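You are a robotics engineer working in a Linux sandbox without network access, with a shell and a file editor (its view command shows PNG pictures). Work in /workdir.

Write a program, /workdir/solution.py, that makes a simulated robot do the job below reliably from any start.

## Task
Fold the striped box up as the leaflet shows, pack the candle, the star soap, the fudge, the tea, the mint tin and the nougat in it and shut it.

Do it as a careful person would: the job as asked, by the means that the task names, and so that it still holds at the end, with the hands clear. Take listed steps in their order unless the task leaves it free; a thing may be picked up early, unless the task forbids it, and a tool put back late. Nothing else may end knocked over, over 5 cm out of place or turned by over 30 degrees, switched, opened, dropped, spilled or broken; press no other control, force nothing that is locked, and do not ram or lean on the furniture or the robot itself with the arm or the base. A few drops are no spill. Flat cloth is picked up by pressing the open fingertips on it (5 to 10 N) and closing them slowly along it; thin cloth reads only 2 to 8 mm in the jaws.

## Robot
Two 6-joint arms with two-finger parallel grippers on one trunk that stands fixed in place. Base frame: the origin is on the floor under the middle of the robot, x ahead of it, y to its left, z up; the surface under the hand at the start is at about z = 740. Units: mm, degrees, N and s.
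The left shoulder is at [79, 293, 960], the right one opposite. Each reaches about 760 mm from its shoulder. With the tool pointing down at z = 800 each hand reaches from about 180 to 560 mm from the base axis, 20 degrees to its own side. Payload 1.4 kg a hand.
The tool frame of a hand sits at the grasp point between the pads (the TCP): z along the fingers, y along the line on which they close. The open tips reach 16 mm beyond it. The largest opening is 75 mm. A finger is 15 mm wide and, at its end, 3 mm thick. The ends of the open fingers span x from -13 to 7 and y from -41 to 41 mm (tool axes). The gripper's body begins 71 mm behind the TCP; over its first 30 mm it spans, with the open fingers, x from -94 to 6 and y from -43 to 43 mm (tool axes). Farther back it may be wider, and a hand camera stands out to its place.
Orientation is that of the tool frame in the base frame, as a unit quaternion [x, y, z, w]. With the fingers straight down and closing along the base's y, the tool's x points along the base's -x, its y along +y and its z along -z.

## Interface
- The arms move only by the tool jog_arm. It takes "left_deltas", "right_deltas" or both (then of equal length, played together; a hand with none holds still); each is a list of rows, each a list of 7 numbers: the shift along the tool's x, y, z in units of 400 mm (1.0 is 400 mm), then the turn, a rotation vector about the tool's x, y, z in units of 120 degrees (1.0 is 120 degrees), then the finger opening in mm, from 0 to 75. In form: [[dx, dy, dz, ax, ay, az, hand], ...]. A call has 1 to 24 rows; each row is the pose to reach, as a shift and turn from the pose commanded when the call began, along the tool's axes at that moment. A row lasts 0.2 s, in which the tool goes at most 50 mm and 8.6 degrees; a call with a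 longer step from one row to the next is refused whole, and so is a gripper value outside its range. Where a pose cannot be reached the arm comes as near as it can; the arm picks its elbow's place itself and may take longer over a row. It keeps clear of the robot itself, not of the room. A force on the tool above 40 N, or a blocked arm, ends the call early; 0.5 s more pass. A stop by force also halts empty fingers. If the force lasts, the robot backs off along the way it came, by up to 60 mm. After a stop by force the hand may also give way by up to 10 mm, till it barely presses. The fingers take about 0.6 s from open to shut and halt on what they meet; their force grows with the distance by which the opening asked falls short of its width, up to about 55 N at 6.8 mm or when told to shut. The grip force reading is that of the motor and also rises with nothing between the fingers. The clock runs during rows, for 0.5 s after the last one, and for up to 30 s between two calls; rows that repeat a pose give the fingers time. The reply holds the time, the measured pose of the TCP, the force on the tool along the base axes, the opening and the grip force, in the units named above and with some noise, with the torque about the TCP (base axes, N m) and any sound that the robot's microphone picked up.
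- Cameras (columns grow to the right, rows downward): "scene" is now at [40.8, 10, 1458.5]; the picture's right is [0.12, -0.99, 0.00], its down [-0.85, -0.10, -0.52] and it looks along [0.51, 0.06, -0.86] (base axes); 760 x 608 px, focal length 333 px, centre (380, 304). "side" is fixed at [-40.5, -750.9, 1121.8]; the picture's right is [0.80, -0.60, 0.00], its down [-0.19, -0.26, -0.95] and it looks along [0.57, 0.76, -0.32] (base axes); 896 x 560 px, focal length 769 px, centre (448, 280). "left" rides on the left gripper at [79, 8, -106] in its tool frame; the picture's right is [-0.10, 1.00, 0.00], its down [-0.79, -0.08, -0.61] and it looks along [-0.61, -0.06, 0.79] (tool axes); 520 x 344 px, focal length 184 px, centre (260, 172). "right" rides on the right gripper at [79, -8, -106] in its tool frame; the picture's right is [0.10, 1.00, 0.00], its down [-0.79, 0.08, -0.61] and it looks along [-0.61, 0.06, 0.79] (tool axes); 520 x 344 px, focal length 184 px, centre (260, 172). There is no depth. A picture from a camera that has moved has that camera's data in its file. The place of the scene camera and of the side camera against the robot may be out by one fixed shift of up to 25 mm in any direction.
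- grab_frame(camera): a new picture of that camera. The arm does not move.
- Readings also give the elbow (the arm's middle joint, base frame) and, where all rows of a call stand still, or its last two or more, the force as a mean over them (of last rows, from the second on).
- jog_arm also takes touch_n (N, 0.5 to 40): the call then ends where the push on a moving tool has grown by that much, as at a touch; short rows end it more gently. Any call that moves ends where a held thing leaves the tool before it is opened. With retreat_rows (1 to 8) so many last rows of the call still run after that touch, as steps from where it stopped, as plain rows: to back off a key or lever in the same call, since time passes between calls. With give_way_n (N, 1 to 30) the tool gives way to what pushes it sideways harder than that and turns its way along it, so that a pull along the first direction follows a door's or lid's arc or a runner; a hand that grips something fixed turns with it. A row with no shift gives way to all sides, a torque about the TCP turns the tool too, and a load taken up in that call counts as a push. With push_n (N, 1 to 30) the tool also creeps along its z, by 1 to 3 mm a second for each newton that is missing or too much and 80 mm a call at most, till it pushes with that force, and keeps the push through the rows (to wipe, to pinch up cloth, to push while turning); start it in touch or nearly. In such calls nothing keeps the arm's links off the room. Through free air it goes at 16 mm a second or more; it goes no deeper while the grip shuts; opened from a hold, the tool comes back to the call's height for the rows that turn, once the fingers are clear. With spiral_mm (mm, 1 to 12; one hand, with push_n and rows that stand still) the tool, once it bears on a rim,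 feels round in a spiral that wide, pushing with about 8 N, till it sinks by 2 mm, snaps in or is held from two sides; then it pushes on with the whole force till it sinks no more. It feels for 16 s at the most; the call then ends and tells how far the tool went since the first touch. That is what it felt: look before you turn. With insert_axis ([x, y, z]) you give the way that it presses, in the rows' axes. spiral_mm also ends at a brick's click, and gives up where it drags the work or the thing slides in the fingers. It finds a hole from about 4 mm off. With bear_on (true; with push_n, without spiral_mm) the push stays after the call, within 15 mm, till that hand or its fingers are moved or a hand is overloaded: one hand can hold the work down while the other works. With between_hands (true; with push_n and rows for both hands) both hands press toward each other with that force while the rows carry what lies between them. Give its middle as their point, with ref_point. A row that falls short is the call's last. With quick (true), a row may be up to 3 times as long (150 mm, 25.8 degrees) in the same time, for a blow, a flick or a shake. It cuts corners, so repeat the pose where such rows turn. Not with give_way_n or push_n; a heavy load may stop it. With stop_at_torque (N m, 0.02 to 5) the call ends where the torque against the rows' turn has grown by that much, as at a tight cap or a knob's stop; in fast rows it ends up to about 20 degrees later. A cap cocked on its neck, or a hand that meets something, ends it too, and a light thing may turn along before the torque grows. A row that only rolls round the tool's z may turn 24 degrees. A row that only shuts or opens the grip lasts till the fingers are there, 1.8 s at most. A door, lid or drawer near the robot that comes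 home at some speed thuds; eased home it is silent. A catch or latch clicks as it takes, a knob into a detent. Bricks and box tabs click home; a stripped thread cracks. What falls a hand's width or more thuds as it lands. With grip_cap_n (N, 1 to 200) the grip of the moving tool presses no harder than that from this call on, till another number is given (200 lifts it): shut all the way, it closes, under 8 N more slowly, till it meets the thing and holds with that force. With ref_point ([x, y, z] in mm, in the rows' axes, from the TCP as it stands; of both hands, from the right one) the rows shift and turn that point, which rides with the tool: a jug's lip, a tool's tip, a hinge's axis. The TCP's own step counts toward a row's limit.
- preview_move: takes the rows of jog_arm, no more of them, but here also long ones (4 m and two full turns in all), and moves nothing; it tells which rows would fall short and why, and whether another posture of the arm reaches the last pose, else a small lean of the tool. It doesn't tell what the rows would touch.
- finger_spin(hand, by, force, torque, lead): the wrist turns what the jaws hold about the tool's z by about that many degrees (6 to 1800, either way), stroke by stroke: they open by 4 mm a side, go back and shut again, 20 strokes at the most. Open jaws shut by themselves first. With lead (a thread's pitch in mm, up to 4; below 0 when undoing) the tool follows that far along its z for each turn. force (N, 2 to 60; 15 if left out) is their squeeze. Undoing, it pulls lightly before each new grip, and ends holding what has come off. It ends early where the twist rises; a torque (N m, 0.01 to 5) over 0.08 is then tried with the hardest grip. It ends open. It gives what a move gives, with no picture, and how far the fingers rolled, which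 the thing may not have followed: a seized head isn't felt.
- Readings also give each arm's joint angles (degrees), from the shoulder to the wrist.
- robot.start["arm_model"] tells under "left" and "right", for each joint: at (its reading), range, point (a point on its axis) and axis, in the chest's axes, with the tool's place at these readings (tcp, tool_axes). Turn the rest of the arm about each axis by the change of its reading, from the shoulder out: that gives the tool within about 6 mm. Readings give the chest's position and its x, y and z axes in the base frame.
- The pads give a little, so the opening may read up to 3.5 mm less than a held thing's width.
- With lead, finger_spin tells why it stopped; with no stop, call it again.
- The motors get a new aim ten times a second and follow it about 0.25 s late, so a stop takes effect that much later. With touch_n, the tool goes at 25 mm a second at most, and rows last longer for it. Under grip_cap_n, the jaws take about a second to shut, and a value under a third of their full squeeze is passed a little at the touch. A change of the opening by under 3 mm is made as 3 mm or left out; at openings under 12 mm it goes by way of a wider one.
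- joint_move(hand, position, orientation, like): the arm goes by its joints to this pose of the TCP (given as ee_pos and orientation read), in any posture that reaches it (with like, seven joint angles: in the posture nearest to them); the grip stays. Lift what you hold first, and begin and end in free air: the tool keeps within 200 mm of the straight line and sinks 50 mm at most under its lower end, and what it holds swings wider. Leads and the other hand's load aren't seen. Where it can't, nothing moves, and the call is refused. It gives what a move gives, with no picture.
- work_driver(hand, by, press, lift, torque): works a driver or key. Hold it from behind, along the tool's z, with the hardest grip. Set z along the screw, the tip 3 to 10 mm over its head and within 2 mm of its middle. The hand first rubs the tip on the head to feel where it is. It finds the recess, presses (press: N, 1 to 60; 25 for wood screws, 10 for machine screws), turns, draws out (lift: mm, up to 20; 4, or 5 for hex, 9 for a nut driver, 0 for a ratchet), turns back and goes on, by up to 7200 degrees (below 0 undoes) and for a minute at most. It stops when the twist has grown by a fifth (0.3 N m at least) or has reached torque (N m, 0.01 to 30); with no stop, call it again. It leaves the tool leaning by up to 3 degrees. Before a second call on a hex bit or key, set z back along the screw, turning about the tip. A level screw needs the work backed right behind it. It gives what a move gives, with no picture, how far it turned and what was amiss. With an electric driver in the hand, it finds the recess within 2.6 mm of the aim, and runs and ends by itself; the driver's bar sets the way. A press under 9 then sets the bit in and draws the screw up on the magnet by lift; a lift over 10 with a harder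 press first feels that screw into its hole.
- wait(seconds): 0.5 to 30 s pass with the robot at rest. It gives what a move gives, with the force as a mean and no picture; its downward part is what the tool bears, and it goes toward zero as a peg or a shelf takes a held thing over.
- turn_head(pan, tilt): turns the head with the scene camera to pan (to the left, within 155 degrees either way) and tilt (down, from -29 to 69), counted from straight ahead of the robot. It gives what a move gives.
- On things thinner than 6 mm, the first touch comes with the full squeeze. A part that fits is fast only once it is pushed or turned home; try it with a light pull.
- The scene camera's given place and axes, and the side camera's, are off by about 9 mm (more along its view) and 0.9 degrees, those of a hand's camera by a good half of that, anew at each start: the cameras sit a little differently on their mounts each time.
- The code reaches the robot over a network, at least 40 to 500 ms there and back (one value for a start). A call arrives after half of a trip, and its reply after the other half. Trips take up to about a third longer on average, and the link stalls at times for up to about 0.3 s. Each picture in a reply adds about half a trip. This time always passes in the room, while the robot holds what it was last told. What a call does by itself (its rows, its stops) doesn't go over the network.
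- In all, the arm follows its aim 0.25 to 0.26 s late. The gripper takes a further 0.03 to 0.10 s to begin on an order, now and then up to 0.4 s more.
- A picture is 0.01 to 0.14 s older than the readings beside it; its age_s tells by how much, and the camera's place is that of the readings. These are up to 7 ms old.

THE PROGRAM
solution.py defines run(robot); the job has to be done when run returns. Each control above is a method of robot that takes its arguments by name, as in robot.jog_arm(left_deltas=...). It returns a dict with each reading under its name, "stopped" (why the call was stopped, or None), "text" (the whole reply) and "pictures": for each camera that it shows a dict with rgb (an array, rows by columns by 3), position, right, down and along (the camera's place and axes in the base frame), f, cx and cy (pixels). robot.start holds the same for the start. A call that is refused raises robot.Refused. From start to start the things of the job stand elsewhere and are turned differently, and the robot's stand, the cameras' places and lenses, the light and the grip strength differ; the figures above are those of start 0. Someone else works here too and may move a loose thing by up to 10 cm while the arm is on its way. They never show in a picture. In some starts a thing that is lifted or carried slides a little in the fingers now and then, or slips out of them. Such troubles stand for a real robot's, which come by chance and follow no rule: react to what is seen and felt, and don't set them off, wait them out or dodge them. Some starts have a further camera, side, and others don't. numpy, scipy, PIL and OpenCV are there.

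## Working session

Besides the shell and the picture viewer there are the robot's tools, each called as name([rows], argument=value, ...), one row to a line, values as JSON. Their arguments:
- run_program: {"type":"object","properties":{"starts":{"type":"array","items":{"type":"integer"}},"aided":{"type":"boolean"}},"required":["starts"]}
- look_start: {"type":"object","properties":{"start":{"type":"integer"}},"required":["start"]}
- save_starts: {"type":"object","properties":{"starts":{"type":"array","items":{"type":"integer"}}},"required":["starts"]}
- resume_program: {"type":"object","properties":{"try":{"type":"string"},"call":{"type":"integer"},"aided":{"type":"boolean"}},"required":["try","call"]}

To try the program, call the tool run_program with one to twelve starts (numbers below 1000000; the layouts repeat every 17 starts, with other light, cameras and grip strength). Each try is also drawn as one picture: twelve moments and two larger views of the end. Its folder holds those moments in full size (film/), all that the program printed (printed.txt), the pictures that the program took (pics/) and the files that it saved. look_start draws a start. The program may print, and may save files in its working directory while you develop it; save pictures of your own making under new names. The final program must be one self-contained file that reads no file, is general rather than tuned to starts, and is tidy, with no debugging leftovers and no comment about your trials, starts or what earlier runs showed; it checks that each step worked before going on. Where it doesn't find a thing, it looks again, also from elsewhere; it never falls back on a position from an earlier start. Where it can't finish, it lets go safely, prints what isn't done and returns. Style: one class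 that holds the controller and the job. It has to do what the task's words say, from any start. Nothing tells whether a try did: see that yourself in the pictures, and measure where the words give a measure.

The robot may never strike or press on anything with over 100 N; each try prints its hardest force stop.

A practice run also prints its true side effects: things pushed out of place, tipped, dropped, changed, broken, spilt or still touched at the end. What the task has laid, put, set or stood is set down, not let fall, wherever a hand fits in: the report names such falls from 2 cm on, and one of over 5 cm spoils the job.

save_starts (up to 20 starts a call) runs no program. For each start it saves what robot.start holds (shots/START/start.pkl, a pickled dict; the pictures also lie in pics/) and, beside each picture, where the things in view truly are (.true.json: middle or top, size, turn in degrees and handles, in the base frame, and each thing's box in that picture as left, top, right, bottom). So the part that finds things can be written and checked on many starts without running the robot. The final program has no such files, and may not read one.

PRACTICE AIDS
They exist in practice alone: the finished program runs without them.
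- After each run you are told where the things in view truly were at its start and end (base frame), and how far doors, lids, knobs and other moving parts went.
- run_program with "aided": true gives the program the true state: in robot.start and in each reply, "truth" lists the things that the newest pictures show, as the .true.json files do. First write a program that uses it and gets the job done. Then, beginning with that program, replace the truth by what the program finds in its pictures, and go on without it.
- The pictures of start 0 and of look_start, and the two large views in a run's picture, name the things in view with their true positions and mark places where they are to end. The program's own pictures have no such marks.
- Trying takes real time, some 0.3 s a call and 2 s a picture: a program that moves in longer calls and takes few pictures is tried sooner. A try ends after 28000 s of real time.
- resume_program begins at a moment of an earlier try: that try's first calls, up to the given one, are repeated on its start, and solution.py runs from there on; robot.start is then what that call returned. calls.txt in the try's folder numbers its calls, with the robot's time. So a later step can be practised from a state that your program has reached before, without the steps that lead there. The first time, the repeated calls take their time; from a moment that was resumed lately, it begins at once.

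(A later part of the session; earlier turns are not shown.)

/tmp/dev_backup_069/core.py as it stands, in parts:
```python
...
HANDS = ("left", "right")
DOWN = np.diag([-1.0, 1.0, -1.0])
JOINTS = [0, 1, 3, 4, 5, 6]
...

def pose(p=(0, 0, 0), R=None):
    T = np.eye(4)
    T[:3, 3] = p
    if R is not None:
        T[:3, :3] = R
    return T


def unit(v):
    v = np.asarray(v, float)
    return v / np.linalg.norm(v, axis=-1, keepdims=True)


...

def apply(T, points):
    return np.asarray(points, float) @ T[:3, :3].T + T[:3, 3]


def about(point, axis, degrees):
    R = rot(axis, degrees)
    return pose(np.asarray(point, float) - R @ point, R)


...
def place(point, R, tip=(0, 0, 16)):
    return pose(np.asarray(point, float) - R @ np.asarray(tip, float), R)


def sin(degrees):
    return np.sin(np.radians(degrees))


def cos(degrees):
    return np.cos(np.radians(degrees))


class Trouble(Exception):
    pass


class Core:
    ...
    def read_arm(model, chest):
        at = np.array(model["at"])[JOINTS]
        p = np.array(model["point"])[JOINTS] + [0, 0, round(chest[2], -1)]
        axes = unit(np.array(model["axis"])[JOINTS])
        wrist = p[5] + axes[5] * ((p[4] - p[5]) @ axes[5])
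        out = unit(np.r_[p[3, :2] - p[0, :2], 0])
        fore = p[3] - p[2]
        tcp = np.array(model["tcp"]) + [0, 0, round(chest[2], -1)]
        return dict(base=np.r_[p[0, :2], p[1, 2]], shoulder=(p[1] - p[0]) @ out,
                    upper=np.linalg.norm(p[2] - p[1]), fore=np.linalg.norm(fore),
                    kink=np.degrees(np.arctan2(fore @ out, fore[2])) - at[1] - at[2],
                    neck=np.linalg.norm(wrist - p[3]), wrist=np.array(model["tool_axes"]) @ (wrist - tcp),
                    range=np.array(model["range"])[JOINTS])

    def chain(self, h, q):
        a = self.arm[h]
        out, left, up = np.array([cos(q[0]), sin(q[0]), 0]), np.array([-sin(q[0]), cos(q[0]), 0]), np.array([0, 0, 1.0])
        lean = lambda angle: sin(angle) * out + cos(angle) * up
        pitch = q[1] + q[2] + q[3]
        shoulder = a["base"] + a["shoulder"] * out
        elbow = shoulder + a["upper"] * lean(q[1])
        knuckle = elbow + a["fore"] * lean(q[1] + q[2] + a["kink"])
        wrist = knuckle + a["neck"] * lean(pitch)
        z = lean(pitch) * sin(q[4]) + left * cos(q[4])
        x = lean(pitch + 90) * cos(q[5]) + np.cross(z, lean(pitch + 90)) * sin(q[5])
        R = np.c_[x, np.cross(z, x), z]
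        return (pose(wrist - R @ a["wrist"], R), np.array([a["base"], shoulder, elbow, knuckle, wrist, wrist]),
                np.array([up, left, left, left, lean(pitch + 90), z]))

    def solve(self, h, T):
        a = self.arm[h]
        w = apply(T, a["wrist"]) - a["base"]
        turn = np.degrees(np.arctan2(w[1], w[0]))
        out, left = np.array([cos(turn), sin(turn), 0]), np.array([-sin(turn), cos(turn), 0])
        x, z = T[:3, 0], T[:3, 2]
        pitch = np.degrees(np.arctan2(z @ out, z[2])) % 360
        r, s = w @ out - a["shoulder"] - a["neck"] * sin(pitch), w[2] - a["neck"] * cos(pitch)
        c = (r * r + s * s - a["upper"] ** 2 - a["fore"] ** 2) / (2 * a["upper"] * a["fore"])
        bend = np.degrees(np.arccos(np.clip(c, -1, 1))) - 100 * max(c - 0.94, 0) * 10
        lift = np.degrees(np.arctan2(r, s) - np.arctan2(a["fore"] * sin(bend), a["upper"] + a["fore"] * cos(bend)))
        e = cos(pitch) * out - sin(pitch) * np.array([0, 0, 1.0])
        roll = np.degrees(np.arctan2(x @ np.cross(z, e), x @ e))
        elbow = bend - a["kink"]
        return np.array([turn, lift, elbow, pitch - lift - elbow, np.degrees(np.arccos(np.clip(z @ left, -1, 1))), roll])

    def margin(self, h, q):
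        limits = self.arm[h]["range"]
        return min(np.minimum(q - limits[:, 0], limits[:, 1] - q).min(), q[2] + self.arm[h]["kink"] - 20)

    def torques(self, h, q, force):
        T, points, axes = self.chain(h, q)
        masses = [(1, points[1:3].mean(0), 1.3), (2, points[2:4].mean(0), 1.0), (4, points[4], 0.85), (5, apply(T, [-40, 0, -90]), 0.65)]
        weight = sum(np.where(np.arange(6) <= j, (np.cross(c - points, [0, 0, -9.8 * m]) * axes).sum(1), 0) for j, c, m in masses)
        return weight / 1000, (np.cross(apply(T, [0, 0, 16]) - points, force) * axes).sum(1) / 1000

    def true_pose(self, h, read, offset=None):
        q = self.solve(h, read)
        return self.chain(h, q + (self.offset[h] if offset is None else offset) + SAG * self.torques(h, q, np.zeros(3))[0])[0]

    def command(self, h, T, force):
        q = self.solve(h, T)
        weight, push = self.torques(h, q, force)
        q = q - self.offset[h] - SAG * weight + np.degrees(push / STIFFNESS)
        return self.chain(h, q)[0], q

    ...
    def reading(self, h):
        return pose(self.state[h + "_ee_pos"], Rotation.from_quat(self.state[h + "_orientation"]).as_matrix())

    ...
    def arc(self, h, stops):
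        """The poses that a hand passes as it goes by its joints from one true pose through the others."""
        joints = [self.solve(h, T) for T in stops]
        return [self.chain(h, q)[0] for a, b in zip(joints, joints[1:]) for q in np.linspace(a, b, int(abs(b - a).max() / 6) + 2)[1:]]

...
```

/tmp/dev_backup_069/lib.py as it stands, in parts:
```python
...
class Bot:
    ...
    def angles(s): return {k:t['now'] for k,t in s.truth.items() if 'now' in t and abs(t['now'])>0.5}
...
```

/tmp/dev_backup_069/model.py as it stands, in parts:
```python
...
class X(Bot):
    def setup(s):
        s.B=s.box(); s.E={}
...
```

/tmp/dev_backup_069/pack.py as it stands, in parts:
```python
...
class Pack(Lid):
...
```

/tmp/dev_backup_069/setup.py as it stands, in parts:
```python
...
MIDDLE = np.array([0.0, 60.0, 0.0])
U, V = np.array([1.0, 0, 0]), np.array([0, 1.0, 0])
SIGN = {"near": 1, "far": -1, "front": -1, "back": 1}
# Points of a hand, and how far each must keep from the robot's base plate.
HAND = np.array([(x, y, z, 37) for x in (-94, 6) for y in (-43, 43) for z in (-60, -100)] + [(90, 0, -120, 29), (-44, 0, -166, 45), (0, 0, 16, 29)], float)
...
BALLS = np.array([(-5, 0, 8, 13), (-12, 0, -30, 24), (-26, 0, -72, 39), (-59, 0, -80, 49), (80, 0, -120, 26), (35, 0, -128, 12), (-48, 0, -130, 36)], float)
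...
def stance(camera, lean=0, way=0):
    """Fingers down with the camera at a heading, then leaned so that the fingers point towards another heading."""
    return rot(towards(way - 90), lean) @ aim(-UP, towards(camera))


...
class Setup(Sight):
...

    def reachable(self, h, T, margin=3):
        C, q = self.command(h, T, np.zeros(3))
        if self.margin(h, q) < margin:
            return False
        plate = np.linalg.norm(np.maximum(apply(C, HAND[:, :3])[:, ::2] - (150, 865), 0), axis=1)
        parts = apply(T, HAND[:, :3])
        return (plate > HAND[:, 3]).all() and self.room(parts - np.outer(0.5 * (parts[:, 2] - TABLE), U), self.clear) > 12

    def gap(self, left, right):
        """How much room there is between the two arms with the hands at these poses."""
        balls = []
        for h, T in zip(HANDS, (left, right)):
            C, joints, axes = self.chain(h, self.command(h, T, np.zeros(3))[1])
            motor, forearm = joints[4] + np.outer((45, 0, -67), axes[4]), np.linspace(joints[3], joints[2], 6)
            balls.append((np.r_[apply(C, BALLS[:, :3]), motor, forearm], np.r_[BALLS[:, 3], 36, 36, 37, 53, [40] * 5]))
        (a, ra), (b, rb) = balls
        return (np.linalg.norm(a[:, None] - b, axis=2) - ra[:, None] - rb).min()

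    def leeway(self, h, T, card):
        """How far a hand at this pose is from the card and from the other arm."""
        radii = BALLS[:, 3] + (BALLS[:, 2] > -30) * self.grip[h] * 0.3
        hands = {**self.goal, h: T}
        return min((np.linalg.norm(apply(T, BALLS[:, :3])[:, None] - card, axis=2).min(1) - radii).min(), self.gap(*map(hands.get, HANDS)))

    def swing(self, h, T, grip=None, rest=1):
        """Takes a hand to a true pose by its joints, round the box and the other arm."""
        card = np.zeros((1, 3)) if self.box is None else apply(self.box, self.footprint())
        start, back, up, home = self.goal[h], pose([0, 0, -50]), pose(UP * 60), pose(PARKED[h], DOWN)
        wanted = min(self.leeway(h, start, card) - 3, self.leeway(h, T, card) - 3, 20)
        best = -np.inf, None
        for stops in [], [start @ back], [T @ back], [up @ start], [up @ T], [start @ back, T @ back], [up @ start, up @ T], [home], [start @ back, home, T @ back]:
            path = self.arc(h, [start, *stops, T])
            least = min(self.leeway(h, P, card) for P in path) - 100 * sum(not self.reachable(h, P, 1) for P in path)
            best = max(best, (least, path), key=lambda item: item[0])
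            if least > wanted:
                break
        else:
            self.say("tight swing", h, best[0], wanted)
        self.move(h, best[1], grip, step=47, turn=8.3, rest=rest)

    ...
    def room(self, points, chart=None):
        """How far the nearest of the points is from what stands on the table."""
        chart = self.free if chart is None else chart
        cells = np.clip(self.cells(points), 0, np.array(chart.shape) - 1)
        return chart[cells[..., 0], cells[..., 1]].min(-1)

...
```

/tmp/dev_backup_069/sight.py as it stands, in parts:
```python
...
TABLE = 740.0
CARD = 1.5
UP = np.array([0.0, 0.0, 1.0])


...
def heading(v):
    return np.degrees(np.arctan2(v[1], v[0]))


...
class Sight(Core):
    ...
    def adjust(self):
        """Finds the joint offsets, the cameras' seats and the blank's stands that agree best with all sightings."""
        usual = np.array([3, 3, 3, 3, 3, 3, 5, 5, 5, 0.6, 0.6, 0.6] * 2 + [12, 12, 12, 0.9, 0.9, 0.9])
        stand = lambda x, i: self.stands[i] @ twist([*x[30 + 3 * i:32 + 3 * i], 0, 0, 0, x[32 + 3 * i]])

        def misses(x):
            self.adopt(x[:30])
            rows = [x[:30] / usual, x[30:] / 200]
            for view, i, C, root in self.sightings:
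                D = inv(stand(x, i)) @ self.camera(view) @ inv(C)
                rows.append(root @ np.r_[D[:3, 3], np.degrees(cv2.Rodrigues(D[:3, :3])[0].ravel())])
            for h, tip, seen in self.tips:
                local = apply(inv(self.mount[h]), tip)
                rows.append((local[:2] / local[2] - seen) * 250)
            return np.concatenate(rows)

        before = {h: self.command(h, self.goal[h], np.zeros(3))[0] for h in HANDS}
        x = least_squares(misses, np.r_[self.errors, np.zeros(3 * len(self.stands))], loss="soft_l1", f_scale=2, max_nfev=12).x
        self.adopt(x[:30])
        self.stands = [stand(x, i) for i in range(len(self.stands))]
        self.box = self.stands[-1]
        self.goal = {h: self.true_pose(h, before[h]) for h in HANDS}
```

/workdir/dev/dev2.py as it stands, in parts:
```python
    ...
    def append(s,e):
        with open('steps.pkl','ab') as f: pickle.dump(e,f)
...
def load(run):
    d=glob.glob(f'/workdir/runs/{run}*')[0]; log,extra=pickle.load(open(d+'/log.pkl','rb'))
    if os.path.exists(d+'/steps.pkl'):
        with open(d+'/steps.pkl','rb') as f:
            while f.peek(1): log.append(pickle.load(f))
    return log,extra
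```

View /workdir/v/m.png

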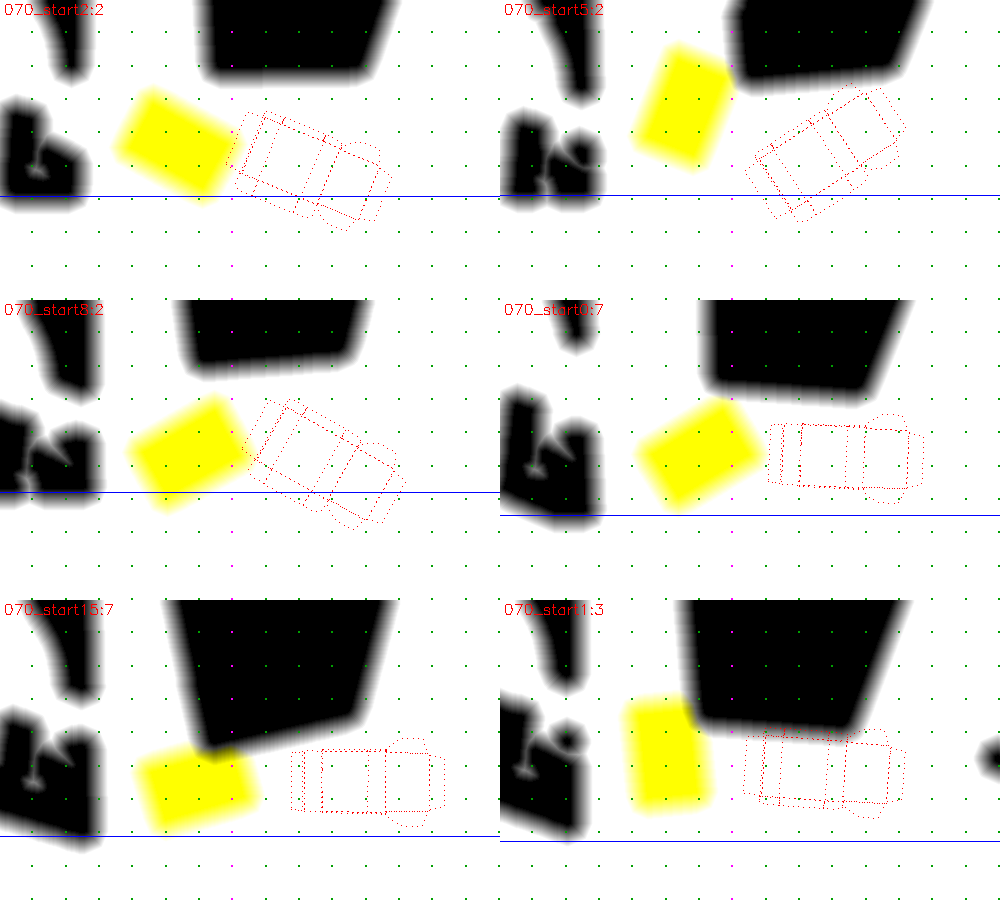

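```bash
cd /workdir; dev/L 070_start1/ 130 | awk '$1>=225 && $1<=280' | grep -v "stroke" | head -24; echo; dev/L 070_start15 170 | awk '$1>=318 && $1<=406' | grep -v "pinched tip .9" | head -30
```

```text
318 652s see right 0.96 121 [1.3 1.1 0.1] -0.5
318 652s DONE fold the far front ear inner=42 nfe=84 ffe=85 ns=84 fs=83 [347 -341 0 y178 t0]
318 652s bring [353. -396.1 740. ] 179.5 [384. -256. 740.] 189.0 76.9758
327 680s see right 0.93 42 [-0.7 1.9 0.4] 0.3
327 680s bring [385. -257.4 740. ] -179.7 [384. -256. 740.] 189.0 6.9729004
335 700s see right 0.94 43 [-0.2 0.6 0.3] 0.2
335 700s bring [384.4 -256.3 740. ] -179.8 [384. -256. 740.] 189.0 4.1079
343 720s see right 0.91 43 [1.4 -0.4 0.3] 0.3
343 720s bring [382.9 -255.1 740. ] -179.7 [384. -256. 740.] 189.0 5.73
351 739s see right 1.00 44 [0.2 0.8 0.3] 0.3
351 739s bring [384.2 -256.2 740. ] -179.7 [384. -256. 740.] 189.0 6.9729004
359 759s see right 1.00 43 [-0. -0.1 0.4] 0.2
359 759s bring [384.2 -255.6 740. ] -179.8 [384. -256. 740.] 189.0 4.1079
367 778s see right 0.94 43 [0.1 -0.7 0.4] 0.3
367 778s bring [384.2 -254.9 740. ] -179.7 [384. -256. 740.] 189.0 4.1079
375 797s see right 1.00 43 [-1. 0.8 0.3] 0.2
375 797s TROUBLE the box couldn't be brought to its place inner=42 nfe=84 ffe=85 ns=84 fs=83 [381 -200 0 y179 t0]
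380 805s see scene 0.92 291 [-0.9 -0.4 -0.4] -0.0 front 0>-2~3(0) inner 49>42~3(42)
382 809s see right 0.86 147 [3.1 -0.3 0. ] 0.3 front -2>30~8(0) inner 42>49~6(42)
384 812s see right 0.76 47 [-1. 0.2 -0.3] 0.3
405 840s squeezed tip [51.5 -68.8 30. ] e [0.3 2.1 1. ] F [-1. 2. 1.] w 1.6 11.6 inner=42 ffe=85 ns=84 fs=83 [381 -200 0 y179 t0]
405 840s TROUBLE the inner wall didn't come over the ears inner=42 ffe=85 ns=84 fs=83 [381 -200 0 y179 t0]cut: /workdir/runs/070_start1/1.state/log.txt: Not a directory
cut: /workdir/runs/070_start1/10.state/log.txt: Not a directory
cut: /workdir/runs/070_start1/11.state/log.txt: Not a directory
cut: /workdir/runs/070_start1/12.state/log.txt: Not a directory
cut: /workdir/runs/070_start1/13.state/log.txt: Not a directory
cut: /workdir/runs/070_start1/14.state/log.txt: Not a directory
cut: /workdir/runs/070_start1/15.state/log.txt: Not a directory
cut: /workdir/runs/070_start1/16.state/log.txt: Not a directory
cut: /workdir/runs/070_start1/17.state/log.txt: Not a directory
cut: /workdir/runs/070_start1/18.state/log.txt: Not a directory
cut: /workdir/runs/070_start1/19.state/log.txt: Not a directory
cut: /workdir/runs/070_start1/2.state/log.txt: Not a directory
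cut: /workdir/runs/070_start1/20.state/log.txt: Not a directory
cut: /workdir/runs/070_start1/21.state/log.txt: Not a directory
cut: /workdir/runs/070_start1/22.state/log.txt: Not a directory
cut: /workdir/runs/070_start1/3.state/log.txt: Not a directory
cut: /workdir/runs/070_start1/4.state/log.txt: Not a directory
cut: /workdir/runs/070_start1/5.state/log.txt: Not a directory
cut: /workdir/runs/070_start1/6.state/log.txt: Not a directory
cut: /workdir/runs/070_start1/7.state/log.txt: Not a directory
cut: /workdir/runs/070_start1/8.state/log.txt: Not a directory
cut: /workdir/runs/070_start1/9.state/log.txt: Not a directory
cut: /workdir/runs/070_start1/calls.txt/log.txt: Not a directory
cut: /workdir/runs/070_start1/film/log.txt: No such file or directory
cut: /workdir/runs/070_start1/film.png/log.txt: Not a directory
cut: /workdir/runs/070_start1/log.pkl/log.txt: Not a directory
cut: /workdir/runs/070_start1/log.txt/log.txt: Not a directory
cut: /workdir/runs/070_start1/pics/log.txt: No such file or directory
cut: /workdir/runs/070_start1/printed.txt/log.txt: Not a directory
cut: /workdir/runs/070_start1/solution.py/log.txt: Not a directory
cut: /workdir/runs/070_start1/steps.pkl/log.txt: Not a directory
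```

```bash
cd /workdir; dev/L 070_start13 190 | awk '$1>=470 && $1<=529' | head -16; echo;  dev/L 070_start3 190 | awk '$1>=425 && $1<=530' | head -24
```

```text
473 979s see right 0.98 164 [1. 1.4 -0.6] 1.5
475 981s DONE fold the near back ear nbe=84 fbe=85 [384 -198 0 y179 t0]
479 992s pinched tip [57.6 -65.9 22.9] e [-0.6 1.1 0.3] F [-0. 1. 1.] w 6.0 30.0 nbe=84 fbe=84 [384 -200 0 y179 t0]
486 1007s pinched tip [-26.3 197.3 223.9] e [0.7 1. -0.7] F [-1. 1. -0.] w 1.3 24.5 nbe=84 flap=-2 fbe=84 [385 -183 44 y179 t40]
489 1020s upright tip [-26.4 56.2 211.4] e [0.6 1.3 2.4] F [1. 2. 0.] w 1.3 24.2 nbe=84 flap=-2 lid=9 fbe=84 [384 -197 1 y179 t0]
493 1030s DONE raise the back wall nbe=84 fbe=84 [384 -197 0 y179 t0]
493 1030s tow [363.3 -134.3] 150.0
496 1037s tight swing right -20.1 -3.7
500 1049s pinched tip [120.9 196.1 88.3] e [0. 0.3 1.3] F [0. 0. -0.] w 0.0 43.8 top=86 inner=94 nbe=85 fbe=84 [366 -144 28 y145 t24]
500 1049s TROUBLE the right hand didn't get the card top=86 inner=94 nbe=85 fbe=84 [366 -144 28 y145 t24]
508 1064s see scene 0.74 244 [-12.6 -11.6 -0.6] -5.5 back 33>38~1(37) nw 0>-3~5(1)
510 1071s see right 0.91 97 [2.9 -3. 0.1] 0.8 back 38>37~1(36) nw -3>-27~7(1)
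510 1071s bring [345.5 -175.4 740. ] 145.3 [344. -176. 740.] 183.0 8.595
513 1082s pinched tip [91.3 3.1 36.2] e [0.1 -0.4 0.4] F [0. -0. 1.] w 1.3 31.4 top=85 inner=94 nbe=86 lid=3 back=36 fbe=86 [383 -139 0 y144 t0]
518 1088s see right 0.87 118 [-2.5 -1.8 1.2] -0.7
522 1101s pinched tip [24.5 -66.3 22.3] e [1.3 0.7 -0.3] F [0. -0. 1.] w 5.8 30.0 top=85 inner=96 nbe=85 lid=3 back=34 fbe=86 [353 -128 0 y178 t0]

426 850s DONE raise the back wall fbe=85 top=93 nbe=84 [378 -182 0 y-179 t0]
426 850s tow [383.3 -154.3] 150.0
429 857s tight swing right -18.3 -3.7
433 869s pinched tip [121.4 196.1 87.5] e [0.6 0.3 0.6] F [0. 0. -0.] w 1.1 26.6 fbe=85 nw=-4 top=93 nbe=86 [370 -153 29 y147 t25]
435 876s twisted near wing tip [61.6 189.9 100.7] e [3.7 2.4 1.9] F [1. 1. 1.] w 1.4 26.1 fbe=85 flap=-5 nw=154 top=93 nbe=86 [381 -152 27 y151 t
438 881s DONE crease the near wing lid=-2 fbe=85 nw=86 top=93 nbe=86 [379 -152 28 y150 t24]
438 881s tow [364.7 -155.3] 135.0
438 881s tight swing right -2.1 2.5
444 895s pinched tip [-120.1 194.4 86.3] e [0.5 -0.9 -0.3] F [1. 0. -1.] w 0.0 25.3 lid=-2 fbe=85 nw=86 top=93 nbe=85 [359 -151 28 y134 t24]
444 895s TROUBLE the right hand didn't get the card lid=-2 fbe=85 nw=86 top=93 nbe=85 [359 -151 28 y134 t24]
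451 905s see scene 0.85 194 [-5.3 -10.6 -0.1] 0.3 back 33>38~1(40) fw 0>-1~2(0)
453 911s see right 0.96 96 [-1. -1.1 -0. ] -0.4 back 38>39~1(40) fw -1>-3~5(0)
453 911s bring [334.7 -193.9 740. ] 134.9 [352. -192. 740.] 270.0 77.354996
456 921s pinched tip [91. 2.7 36.6] e [0.3 -0.8 0.9] F [-0. -0. 1.] w 1.4 33.6 fbe=86 back=40 nw=86 nbe=86 [369 -153 0 y135 t0]
461 928s see right 1.00 102 [-0.9 -0.8 0.6] -1.2
465 940s pinched tip [24. -67.3 22.4] e [0.8 -0.3 -0.2] F [1. -1. 0.] w 6.1 26.5 fbe=86 back=33 nw=86 nbe=86 [351 -133 1 y179 t0]
465 940s tow [364.7 -135.3] 135.0
470 953s pinched tip [-118.8 188. 100. ] e [1.8 1. 2.1] F [-4. 8. 6.] w 0.0 8.3 fw=4 fbe=86 back=33 nw=86 nbe=86 [363 -133 23 y134 t1
470 953s TROUBLE the right hand didn't get the card fw=4 fbe=86 back=33 nw=86 nbe=86 [363 -133 23 y134 t19]
477 964s see scene 0.93 224 [-7.6 -16.2 -0.1] -0.5 back 38>37~1(38) fw -3>1~2(1)
479 970s see right 0.93 80 [-3.1 -0.4 -0.1] 0.2 back 37>69~1(38) fw 1>1~20(1)
479 970s bring [341.3 -173.4 740. ] 134.7 [352. -176. 740.] 270.0 57.300003
482 981s pinched tip [92.7 3.5 35.4] e [1.4 -0. -0.3] F [0. 0. 0.] w 1.4 26.3 fbe=86 back=37 nw=86 nbe=86 [377 -130 1 y135 t0]
487 987s see right 0.77 97 [-6.5 -2.6 0. ] -0.9
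```

```bash
cd /workdir; python - <<'EOF_PY'
s=open('dev/core.py').read()
def rep(a,b):
    global s
    assert s.count(a)==1,(a,s.count(a)); s=s.replace(a,b)
def between(a,b,new):
    global s
    i=s.index(a); j=s.index(b,i); s=s[:i]+new+s[j:]
rep('''DOWN = np.diag''','''U, V, UP = np.eye(3)
DOWN = np.diag''')
between("def pose(","def unit(",'''def pose(p=(0, 0, 0), R=np.eye(3)):
    T = np.zeros(np.broadcast_shapes(np.shape(p)[:-1], R.shape[:-2]) + (4, 4))
    T[..., :3, :3], T[..., :3, 3], T[..., 3, 3] = R, p, 1
    return T


def dot(a, b):
    return (a * b).sum(-1, keepdims=True)


def cross(a, b):
    return a[..., [1, 2, 0]] * b[..., [2, 0, 1]] - a[..., [2, 0, 1]] * b[..., [1, 2, 0]]


''')
between("def apply(","def about(",'''def apply(T, points):
    return np.asarray(points, float) @ np.swapaxes(T[..., :3, :3], -1, -2) + (T[..., None, :3, 3] if np.ndim(points) > 1 else T[..., :3, 3])


''')
rep('''class Trouble(''','''def atan(y, x):
    return np.degrees(np.arctan2(y, x))


def acos(x):
    return np.degrees(np.arccos(np.clip(x, -1, 1)))


class Trouble(''')
between("    def chain(","    def true_pose(",'''    def chain(self, h, q):
        """The hand's pose, and a point and an axis for each joint, at these joint angles."""
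        a, (turn, lift, bend, bow, swing, roll) = self.arm[h], np.moveaxis(q, -1, 0)[..., None]
        out, left = cos(turn) * U + sin(turn) * V, cos(turn) * V - sin(turn) * U
        lean = lambda angle: sin(angle) * out + cos(angle) * UP
        pitch = lift + bend + bow
        shoulder = a["base"] + a["shoulder"] * out
        elbow = shoulder + a["upper"] * lean(lift)
        knuckle = elbow + a["fore"] * lean(lift + bend + a["kink"])
        wrist = knuckle + a["neck"] * lean(pitch)
        z, pivot = lean(pitch) * sin(swing) + left * cos(swing), lean(pitch + 90)
        x = pivot * cos(roll) + cross(z, pivot) * sin(roll)
        R = np.stack([x, cross(z, x), z], -1)
        return (pose(wrist - R @ a["wrist"], R), np.stack([a["base"] + 0 * z, shoulder, elbow, knuckle, wrist, wrist], -2),
                np.stack([UP + 0 * z, left, left, left, pivot, z], -2))

    def solve(self, h, T):
        """The joint angles for a pose; one that is too far away gets an elbow beyond its range."""
        a, x, z = self.arm[h], T[..., :3, 0], T[..., :3, 2]
        w = apply(T, a["wrist"]) - a["base"]
        turn = atan(dot(w, V), dot(w, U))
        out, left = cos(turn) * U + sin(turn) * V, cos(turn) * V - sin(turn) * U
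        pitch = atan(dot(z, out), dot(z, UP)) % 360
        r, s = dot(w, out) - a["shoulder"] - a["neck"] * sin(pitch), dot(w, UP) - a["neck"] * cos(pitch)
        c = (r * r + s * s - a["upper"] ** 2 - a["fore"] ** 2) / (2 * a["upper"] * a["fore"])
        bend = acos(c) - 1000 * np.maximum(c - 0.94, 0)
        lift = atan(r, s) - atan(a["fore"] * sin(bend), a["upper"] + a["fore"] * cos(bend))
        pivot = cos(pitch) * out - sin(pitch) * UP
        roll = atan(dot(x, cross(z, pivot)), dot(x, pivot))
        return np.concatenate([turn, lift, bend - a["kink"], pitch - lift - bend + a["kink"], acos(dot(z, left)), roll], -1)

    def margin(self, h, q):
        low, high = self.arm[h]["range"].T
        return np.minimum(np.minimum(q - low, high - q).min(-1), q[..., 2] + self.arm[h]["kink"] - 20)

    def torques(self, h, q, force):
        """What the arm's weight, and a force at the fingertips, put on each joint (N m)."""
        T, points, axes = self.chain(h, q)
        torque = lambda point, push: dot(cross(point[..., None, :] - points, push), axes)[..., 0] / 1000
        masses = [(1, points[..., 1:3, :].mean(-2), 1.3), (2, points[..., 2:4, :].mean(-2), 1.0),
                  (4, points[..., 4, :], 0.85), (5, apply(T, [-40, 0, -90]), 0.65)]
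        return sum((np.arange(6) <= j) * torque(middle, -9.8 * mass * UP) for j, middle, mass in masses), torque(apply(T, [0, 0, 16]), force)

''')
rep("def true_pose(self, h, read, offset=None):","def true_pose(self, h, read):")
rep("(self.offset[h] if offset is None else offset)","self.offset[h]")
rep("def command(self, h, T, force):","def command(self, h, T, force=0 * UP):")
rep("self.torques(h, q, np.zeros(3))[0])[0]","self.torques(h, q, 0 * UP)[0])[0]")
rep("kink=np.degrees(np.arctan2(fore @ out, fore[2]))","kink=atan(fore @ out, fore[2])")
rep("return [self.chain(h, q)[0] for a, b in zip(joints, joints[1:]) for q in np.linspace(a, b, int(abs(b - a).max() / 6) + 2)[1:]]",
    "return self.chain(h, np.concatenate([np.linspace(a, b, int(abs(b - a).max() / 6) + 2)[1:] for a, b in zip(joints, joints[1:])]))[0]")
open('dev/core.py','w').write(s)
s=open('dev/sight.py').read()
rep("UP = np.array([0.0, 0.0, 1.0])\n","")
rep("return np.degrees(np.arctan2(v[1], v[0]))","return atan(v[1], v[0])")
rep("self.command(h, self.goal[h], np.zeros(3))[0]","self.command(h, self.goal[h])[0]")
open('dev/sight.py','w').write(s)
s=open('dev/setup.py').read()
rep("U, V = np.array([1.0, 0, 0]), np.array([0, 1.0, 0])\n","")
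between("    def reachable(","    def swing(",'''    def reachable(self, h, T, margin=3):
        C, q = self.command(h, T)
        plate = np.linalg.norm(np.maximum(apply(C, HAND[:, :3])[..., ::2] - (150, 865), 0), axis=-1)
        parts = apply(T, HAND[:, :3])
        return (self.margin(h, q) > margin) & (plate > HAND[:, 3]).all(-1) & (self.room(parts - 0.5 * (parts[..., 2:] - TABLE) * U, self.clear) > 12)

    def gap(self, left, right):
        """How much room there is between the two arms with the hands at these poses."""
        balls, radii = [], np.r_[BALLS[:, 3], 36, 36, 37, 53, [40] * 5]
        for h, T in zip(HANDS, (left, right)):
            C, joints, axes = self.chain(h, self.command(h, T)[1])
            motor = joints[..., 4:5, :] + np.c_[[45, 0, -67]] * axes[..., 4:5, :]
            balls.append(np.concatenate([apply(C, BALLS[:, :3]), motor, np.linspace(joints[..., 3, :], joints[..., 2, :], 6, axis=-2)], -2))
        return (np.linalg.norm(balls[0][..., None, :] - balls[1][..., None, :, :], axis=-1) - radii[:, None] - radii).min((-1, -2))

    def leeway(self, h, T, card):
        """How far a hand at this pose is from the card and from the other arm."""
        radii = BALLS[:, 3] + (BALLS[:, 2] > -30) * self.grip[h] * 0.3
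        hands = {**self.goal, h: T}
        return np.minimum((card.query(apply(T, BALLS[:, :3]))[0] - radii).min(-1), self.gap(*map(hands.get, HANDS)))

''')
open('dev/setup.py','w').write(s)
EOF_PY
cat > /tmp/t1.py <<'EOF_PY'
import sys,time,importlib.util,pickle,subprocess
sys.path.insert(0,sys.argv[1])
from pack import *
import glob
b=Pack.__new__(Pack); b.__dict__.update(pickle.load(open('/workdir/runs/070_start0/7.state','rb')))
rng=np.random.default_rng(0); Ts=[place([rng.uniform(250,550),rng.uniform(-350,50),rng.uniform(750,950)],stance(rng.uniform(0,360),rng.uniform(0,50),rng.uniform(0,360))) for _ in range(400)]
t=time.time(); r=[b.reachable('right',T) for T in Ts]; C=[b.command('right',T,np.array([1.,2,-9]))[0] for T in Ts]; g=[b.gap(T,Q) for T,Q in zip(Ts,Ts[1:])]
print(time.time()-t,sum(r),np.sum(C),np.sum(g))
if 'backup' not in sys.argv[1]:
    t=time.time(); A=np.array(Ts*25); print(b.reachable('right',A).sum()/25,time.time()-t); t=time.time(); print(b.gap(A[:399],A[1:400]).sum(),time.time()-t)
EOF_PY
python /tmp/t1.py /tmp/dev_backup_069; python /tmp/t1.py /workdir/dev
```

```text
3.041689872741699 177 415036.750866555 39443.38693872384
2.8484861850738525 177 415036.750866555 39443.386938723816
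177.0 0.20144987106323242
39443.386938723816 0.029944181442260742
```

```bash
cd /workdir; awk '$1>=522' runs/070_start13/log.txt | sed -E 's/(nfe|top|front|inner|ns|ffe|nbe|fbe|fs)=[-0-9]+ //g; s/ +/ /g' | cut -c1-210 | head -24; python - <<'EOF_PY'
import sys; sys.path.insert(0,'/workdir/dev')
from dev2 import *
from pack import *
log,extra=load('070_start13'); b=Pack.__new__(Pack); b.__dict__.update(extra)
for e in log:
    if 525<=e['n']<=536:
        b.state=e['state']; C=b.reading('right'); plate=np.linalg.norm(np.maximum(apply(C, HAND[:, :3])[..., ::2] - (150, 865), 0), axis=-1)-HAND[:,3]
        print(e['n'],e['name'],C[:3,3],C[:3,2].round(2)*100,C[:3,0].round(2)*100,plate.min().round(),plate.argmin(),e['state']['right_joint angles'],e['state']['right_elbow'])
EOF_PY
```

```text
522 1101s pinched tip [ 24.5 -66.3 22.3] e [ 1.3 0.7 -0.3] F [ 0. -0. 1.] w 5.8 30.0 lid=3 back=34 [353 -128 0 y178 t0]
522 1101s tow [303.3 -74.3] 150.0
524 1105s tight swing right -15.5 2.4
528 1120s pinched tip [118.6 197.4 87.9] e [ 1.5 -1.6 4.1] F [-1. -0. 1.] w 1.6 34.1 lid=-11 nw=-30 back=34 [306 -84 33 y145 t27]
529 1122s # ["right hand out of reach, approached as far as the arm can: row 9 (row 9: the arm would meet the robot's body; short by 4.0 mm and 6.0 degrees)"]
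530 1123s REFUSED joint_move it found no way there; nothing moved
530 1123s TROUBLE right hand out of reach, approached as far as the arm can: row 9 (row 9: the arm would meet the robot's body; short by 4.0 mm and 6.0 degrees) lid=-11 back=34 [305 -84 31 y145 t25]
532 1126s # ["right hand out of reach, approached as far as the arm can: row 1 (row 1: the arm would meet the robot's body; short by 11.0 mm and 0.0 degrees)"]
533 1127s REFUSED joint_move it found no way there; nothing moved
540 1140s see scene 0.59 160 [-10.7 -24.4 0.1] -10.9 back 37>34~1(44) nw 32>3~18(-6)
540 1140s TROUBLE the box wasn't found lid=-5 nw=-6 back=44 [317 -60 30 y139 t19]
541 1140s see scene 0.60 179 [-10.6 -31.8 -0. ] -17.8 back 37>48~1(44) nw 32>32~25(-6)
543 1153s see right 0.73 64 [-3.1 -7.3 -0.3] -1.7 back 48>71~1(43) nw 32>32~20(-6)
543 1153s bring [289.8 -89.1 740. ] 130.5 [320. -88. 740.] 183.0 63.03
546 1166s pinched tip [88.6 5.9 32.2] e [-1.1 2.4 -3.6] F [-0. 1. 1.] w 0.0 23.5 lid=-5 nw=-6 back=46 [320 -41 22 y152 t11]
546 1166s TROUBLE the right hand didn't get the card lid=-5 nw=-6 back=46 [320 -41 22 y152 t11]
548 1168s ecent call last): | File "/workdir/dev/dev2.py", line 46, in run | File "/workdir/dev/dev2.py", line 55, in job | File "/workdir/dev/pack.py", line 147, in attempt | File "/workdir/dev/lid.py", line 8
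525 jog_arm [ 174.2 -172.5  972.7] [ 56. -16. -82.] [ 52. -70.  49.] 61.0 2 [90.3, -14.6, 0.0, 131.2, 74.7, 123.6, -38.4] [59.9, -347.2, 1215.1]
526 jog_arm [ 106.8 -152.6  967. ] [ 63.  31. -71.] [ 77. -23.  59.] 35.0 2 [131.3, -22.7, 0.0, 143.4, 74.0, 133.1, -35.8] [113.9, -362.2, 1204.0]
527 jog_arm [ 124.5 -145.5  944.4] [ 64.  31. -71.] [ 77. -23.  59.] 13.0 2 [123.5, -24.4, 0.0, 149.3, 62.8, 134.4, -45.9] [109.1, -374.0, 1200.1]
528 jog_arm [ 125.2 -141.1  948.9] [ 65.  33. -68.] [ 76. -26.  60.] 13.0 2 [123.7, -24.0, 0.0, 149.2, 62.0, 136.7, -45.3] [107.9, -372.8, 1200.9]
529 jog_arm [ 135.4 -124.1  956.7] [ 59.  11. -80.] [ 64. -67.  38.] 47.0 2 [105.2, -13.9, 0.0, 133.7, 64.0, 126.8, -33.2] [70.9, -342.1, 1216.1]
530 joint_move [ 135.4 -124.   956.7] [ 59.  11. -80.] [ 64. -67.  38.] 47.0 2 [105.2, -13.9, 0.0, 133.6, 64.0, 126.8, -33.2] [70.9, -342.1, 1216.1]
531 jog_arm [ 133.7 -124.7  955.6] [ 59.  11. -80.] [ 64. -67.  38.] 46.0 2 [105.5, -13.8, 0.0, 133.7, 63.9, 126.5, -32.6] [71.2, -341.2, 1216.0]
532 jog_arm [ 133.7 -124.7  955.6] [ 59.  11. -80.] [ 64. -67.  38.] 46.0 2 [105.5, -13.8, 0.0, 133.7, 63.9, 126.5, -32.6] [71.2, -341.2, 1216.0]
533 joint_move [ 133.7 -124.7  955.6] [ 59.  11. -80.] [ 64. -67.  38.] 46.0 2 [105.5, -13.8, 0.0, 133.7, 63.9, 126.5, -32.6] [71.2, -341.2, 1216.0]
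534 jog_arm [ 133.7 -124.8  955.5] [ 59.  11. -80.] [ 64. -67.  38.] 46.0 2 [105.5, -13.8, 0.0, 133.7, 63.9, 126.5, -32.5] [71.2, -341.2, 1216.0]
535 jog_arm [ 133.7 -124.8  955.4] [ 59.  11. -80.] [ 64. -67.  38.] 46.0 2 [105.5, -13.8, 0.0, 133.7, 63.9, 126.5, -32.5] [71.2, -341.2, 1216.0]
536 jog_arm [ 133.7 -124.9  955.4] [ 59.  11. -80.] [ 64. -67.  38.] 46.0 2 [105.5, -13.8, 0.0, 133.8, 64.0, 126.5, -32.5] [71.2, -341.2, 1216.0]
```

```bash
cd /workdir; python - <<'EOF_PY'
import sys; sys.path.insert(0,'/workdir/dev')
from dev2 import *
from pack import *
for r in ('070_start13','070_start3','070_start1/','069','060'):
    log,extra=load(r.rstrip('/')) if r[-1]!='/' else load('070_start[1]/../070_start1/.') if 0 else (None,None)
    if log is None: continue
    b=Pack.__new__(Pack); b.__dict__.update(extra); out=[]
    for e in log:
        b.state=e['state']
        for h in HANDS:
            q=b.solve(h,b.reading(h)); C,j,ax=b.chain(h,q); m=j[4]+np.c_[[45,0,-67]]*ax[4]
            out.append((round(np.linalg.norm(j[4,:2])),round(np.linalg.norm(m[:,:2],axis=1).min()),round(np.linalg.norm(j[3,:2])),h[0],e['n'],round(q[0])))
    print(r,sorted(out)[:1],[o for o in sorted(out) if o[4] in (529,)][:1], sorted(set(o[0] for o in out))[:8])
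EOF_PY
```

```text
070_start13 [(113, 49, 108, 'r', 529, 105)] [(113, 49, 108, 'r', 529, 105)] [113, 130, 186, 187, 197, 200, 207, 208]
070_start3 [(230, 174, 247, 'r', 433, 82)] [(298, 270, 288, 'l', 529, -56)] [230, 231, 238, 272, 273, 278, 281, 282]
069 [(164, 119, 161, 'r', 422, 82)] [(436, 405, 434, 'l', 529, -4)] [164, 195, 199, 286, 287, 293, 294, 298]
060 [(288, 259, 275, 'l', 506, -59)] [] [288, 290, 303, 434, 435, 603]
```

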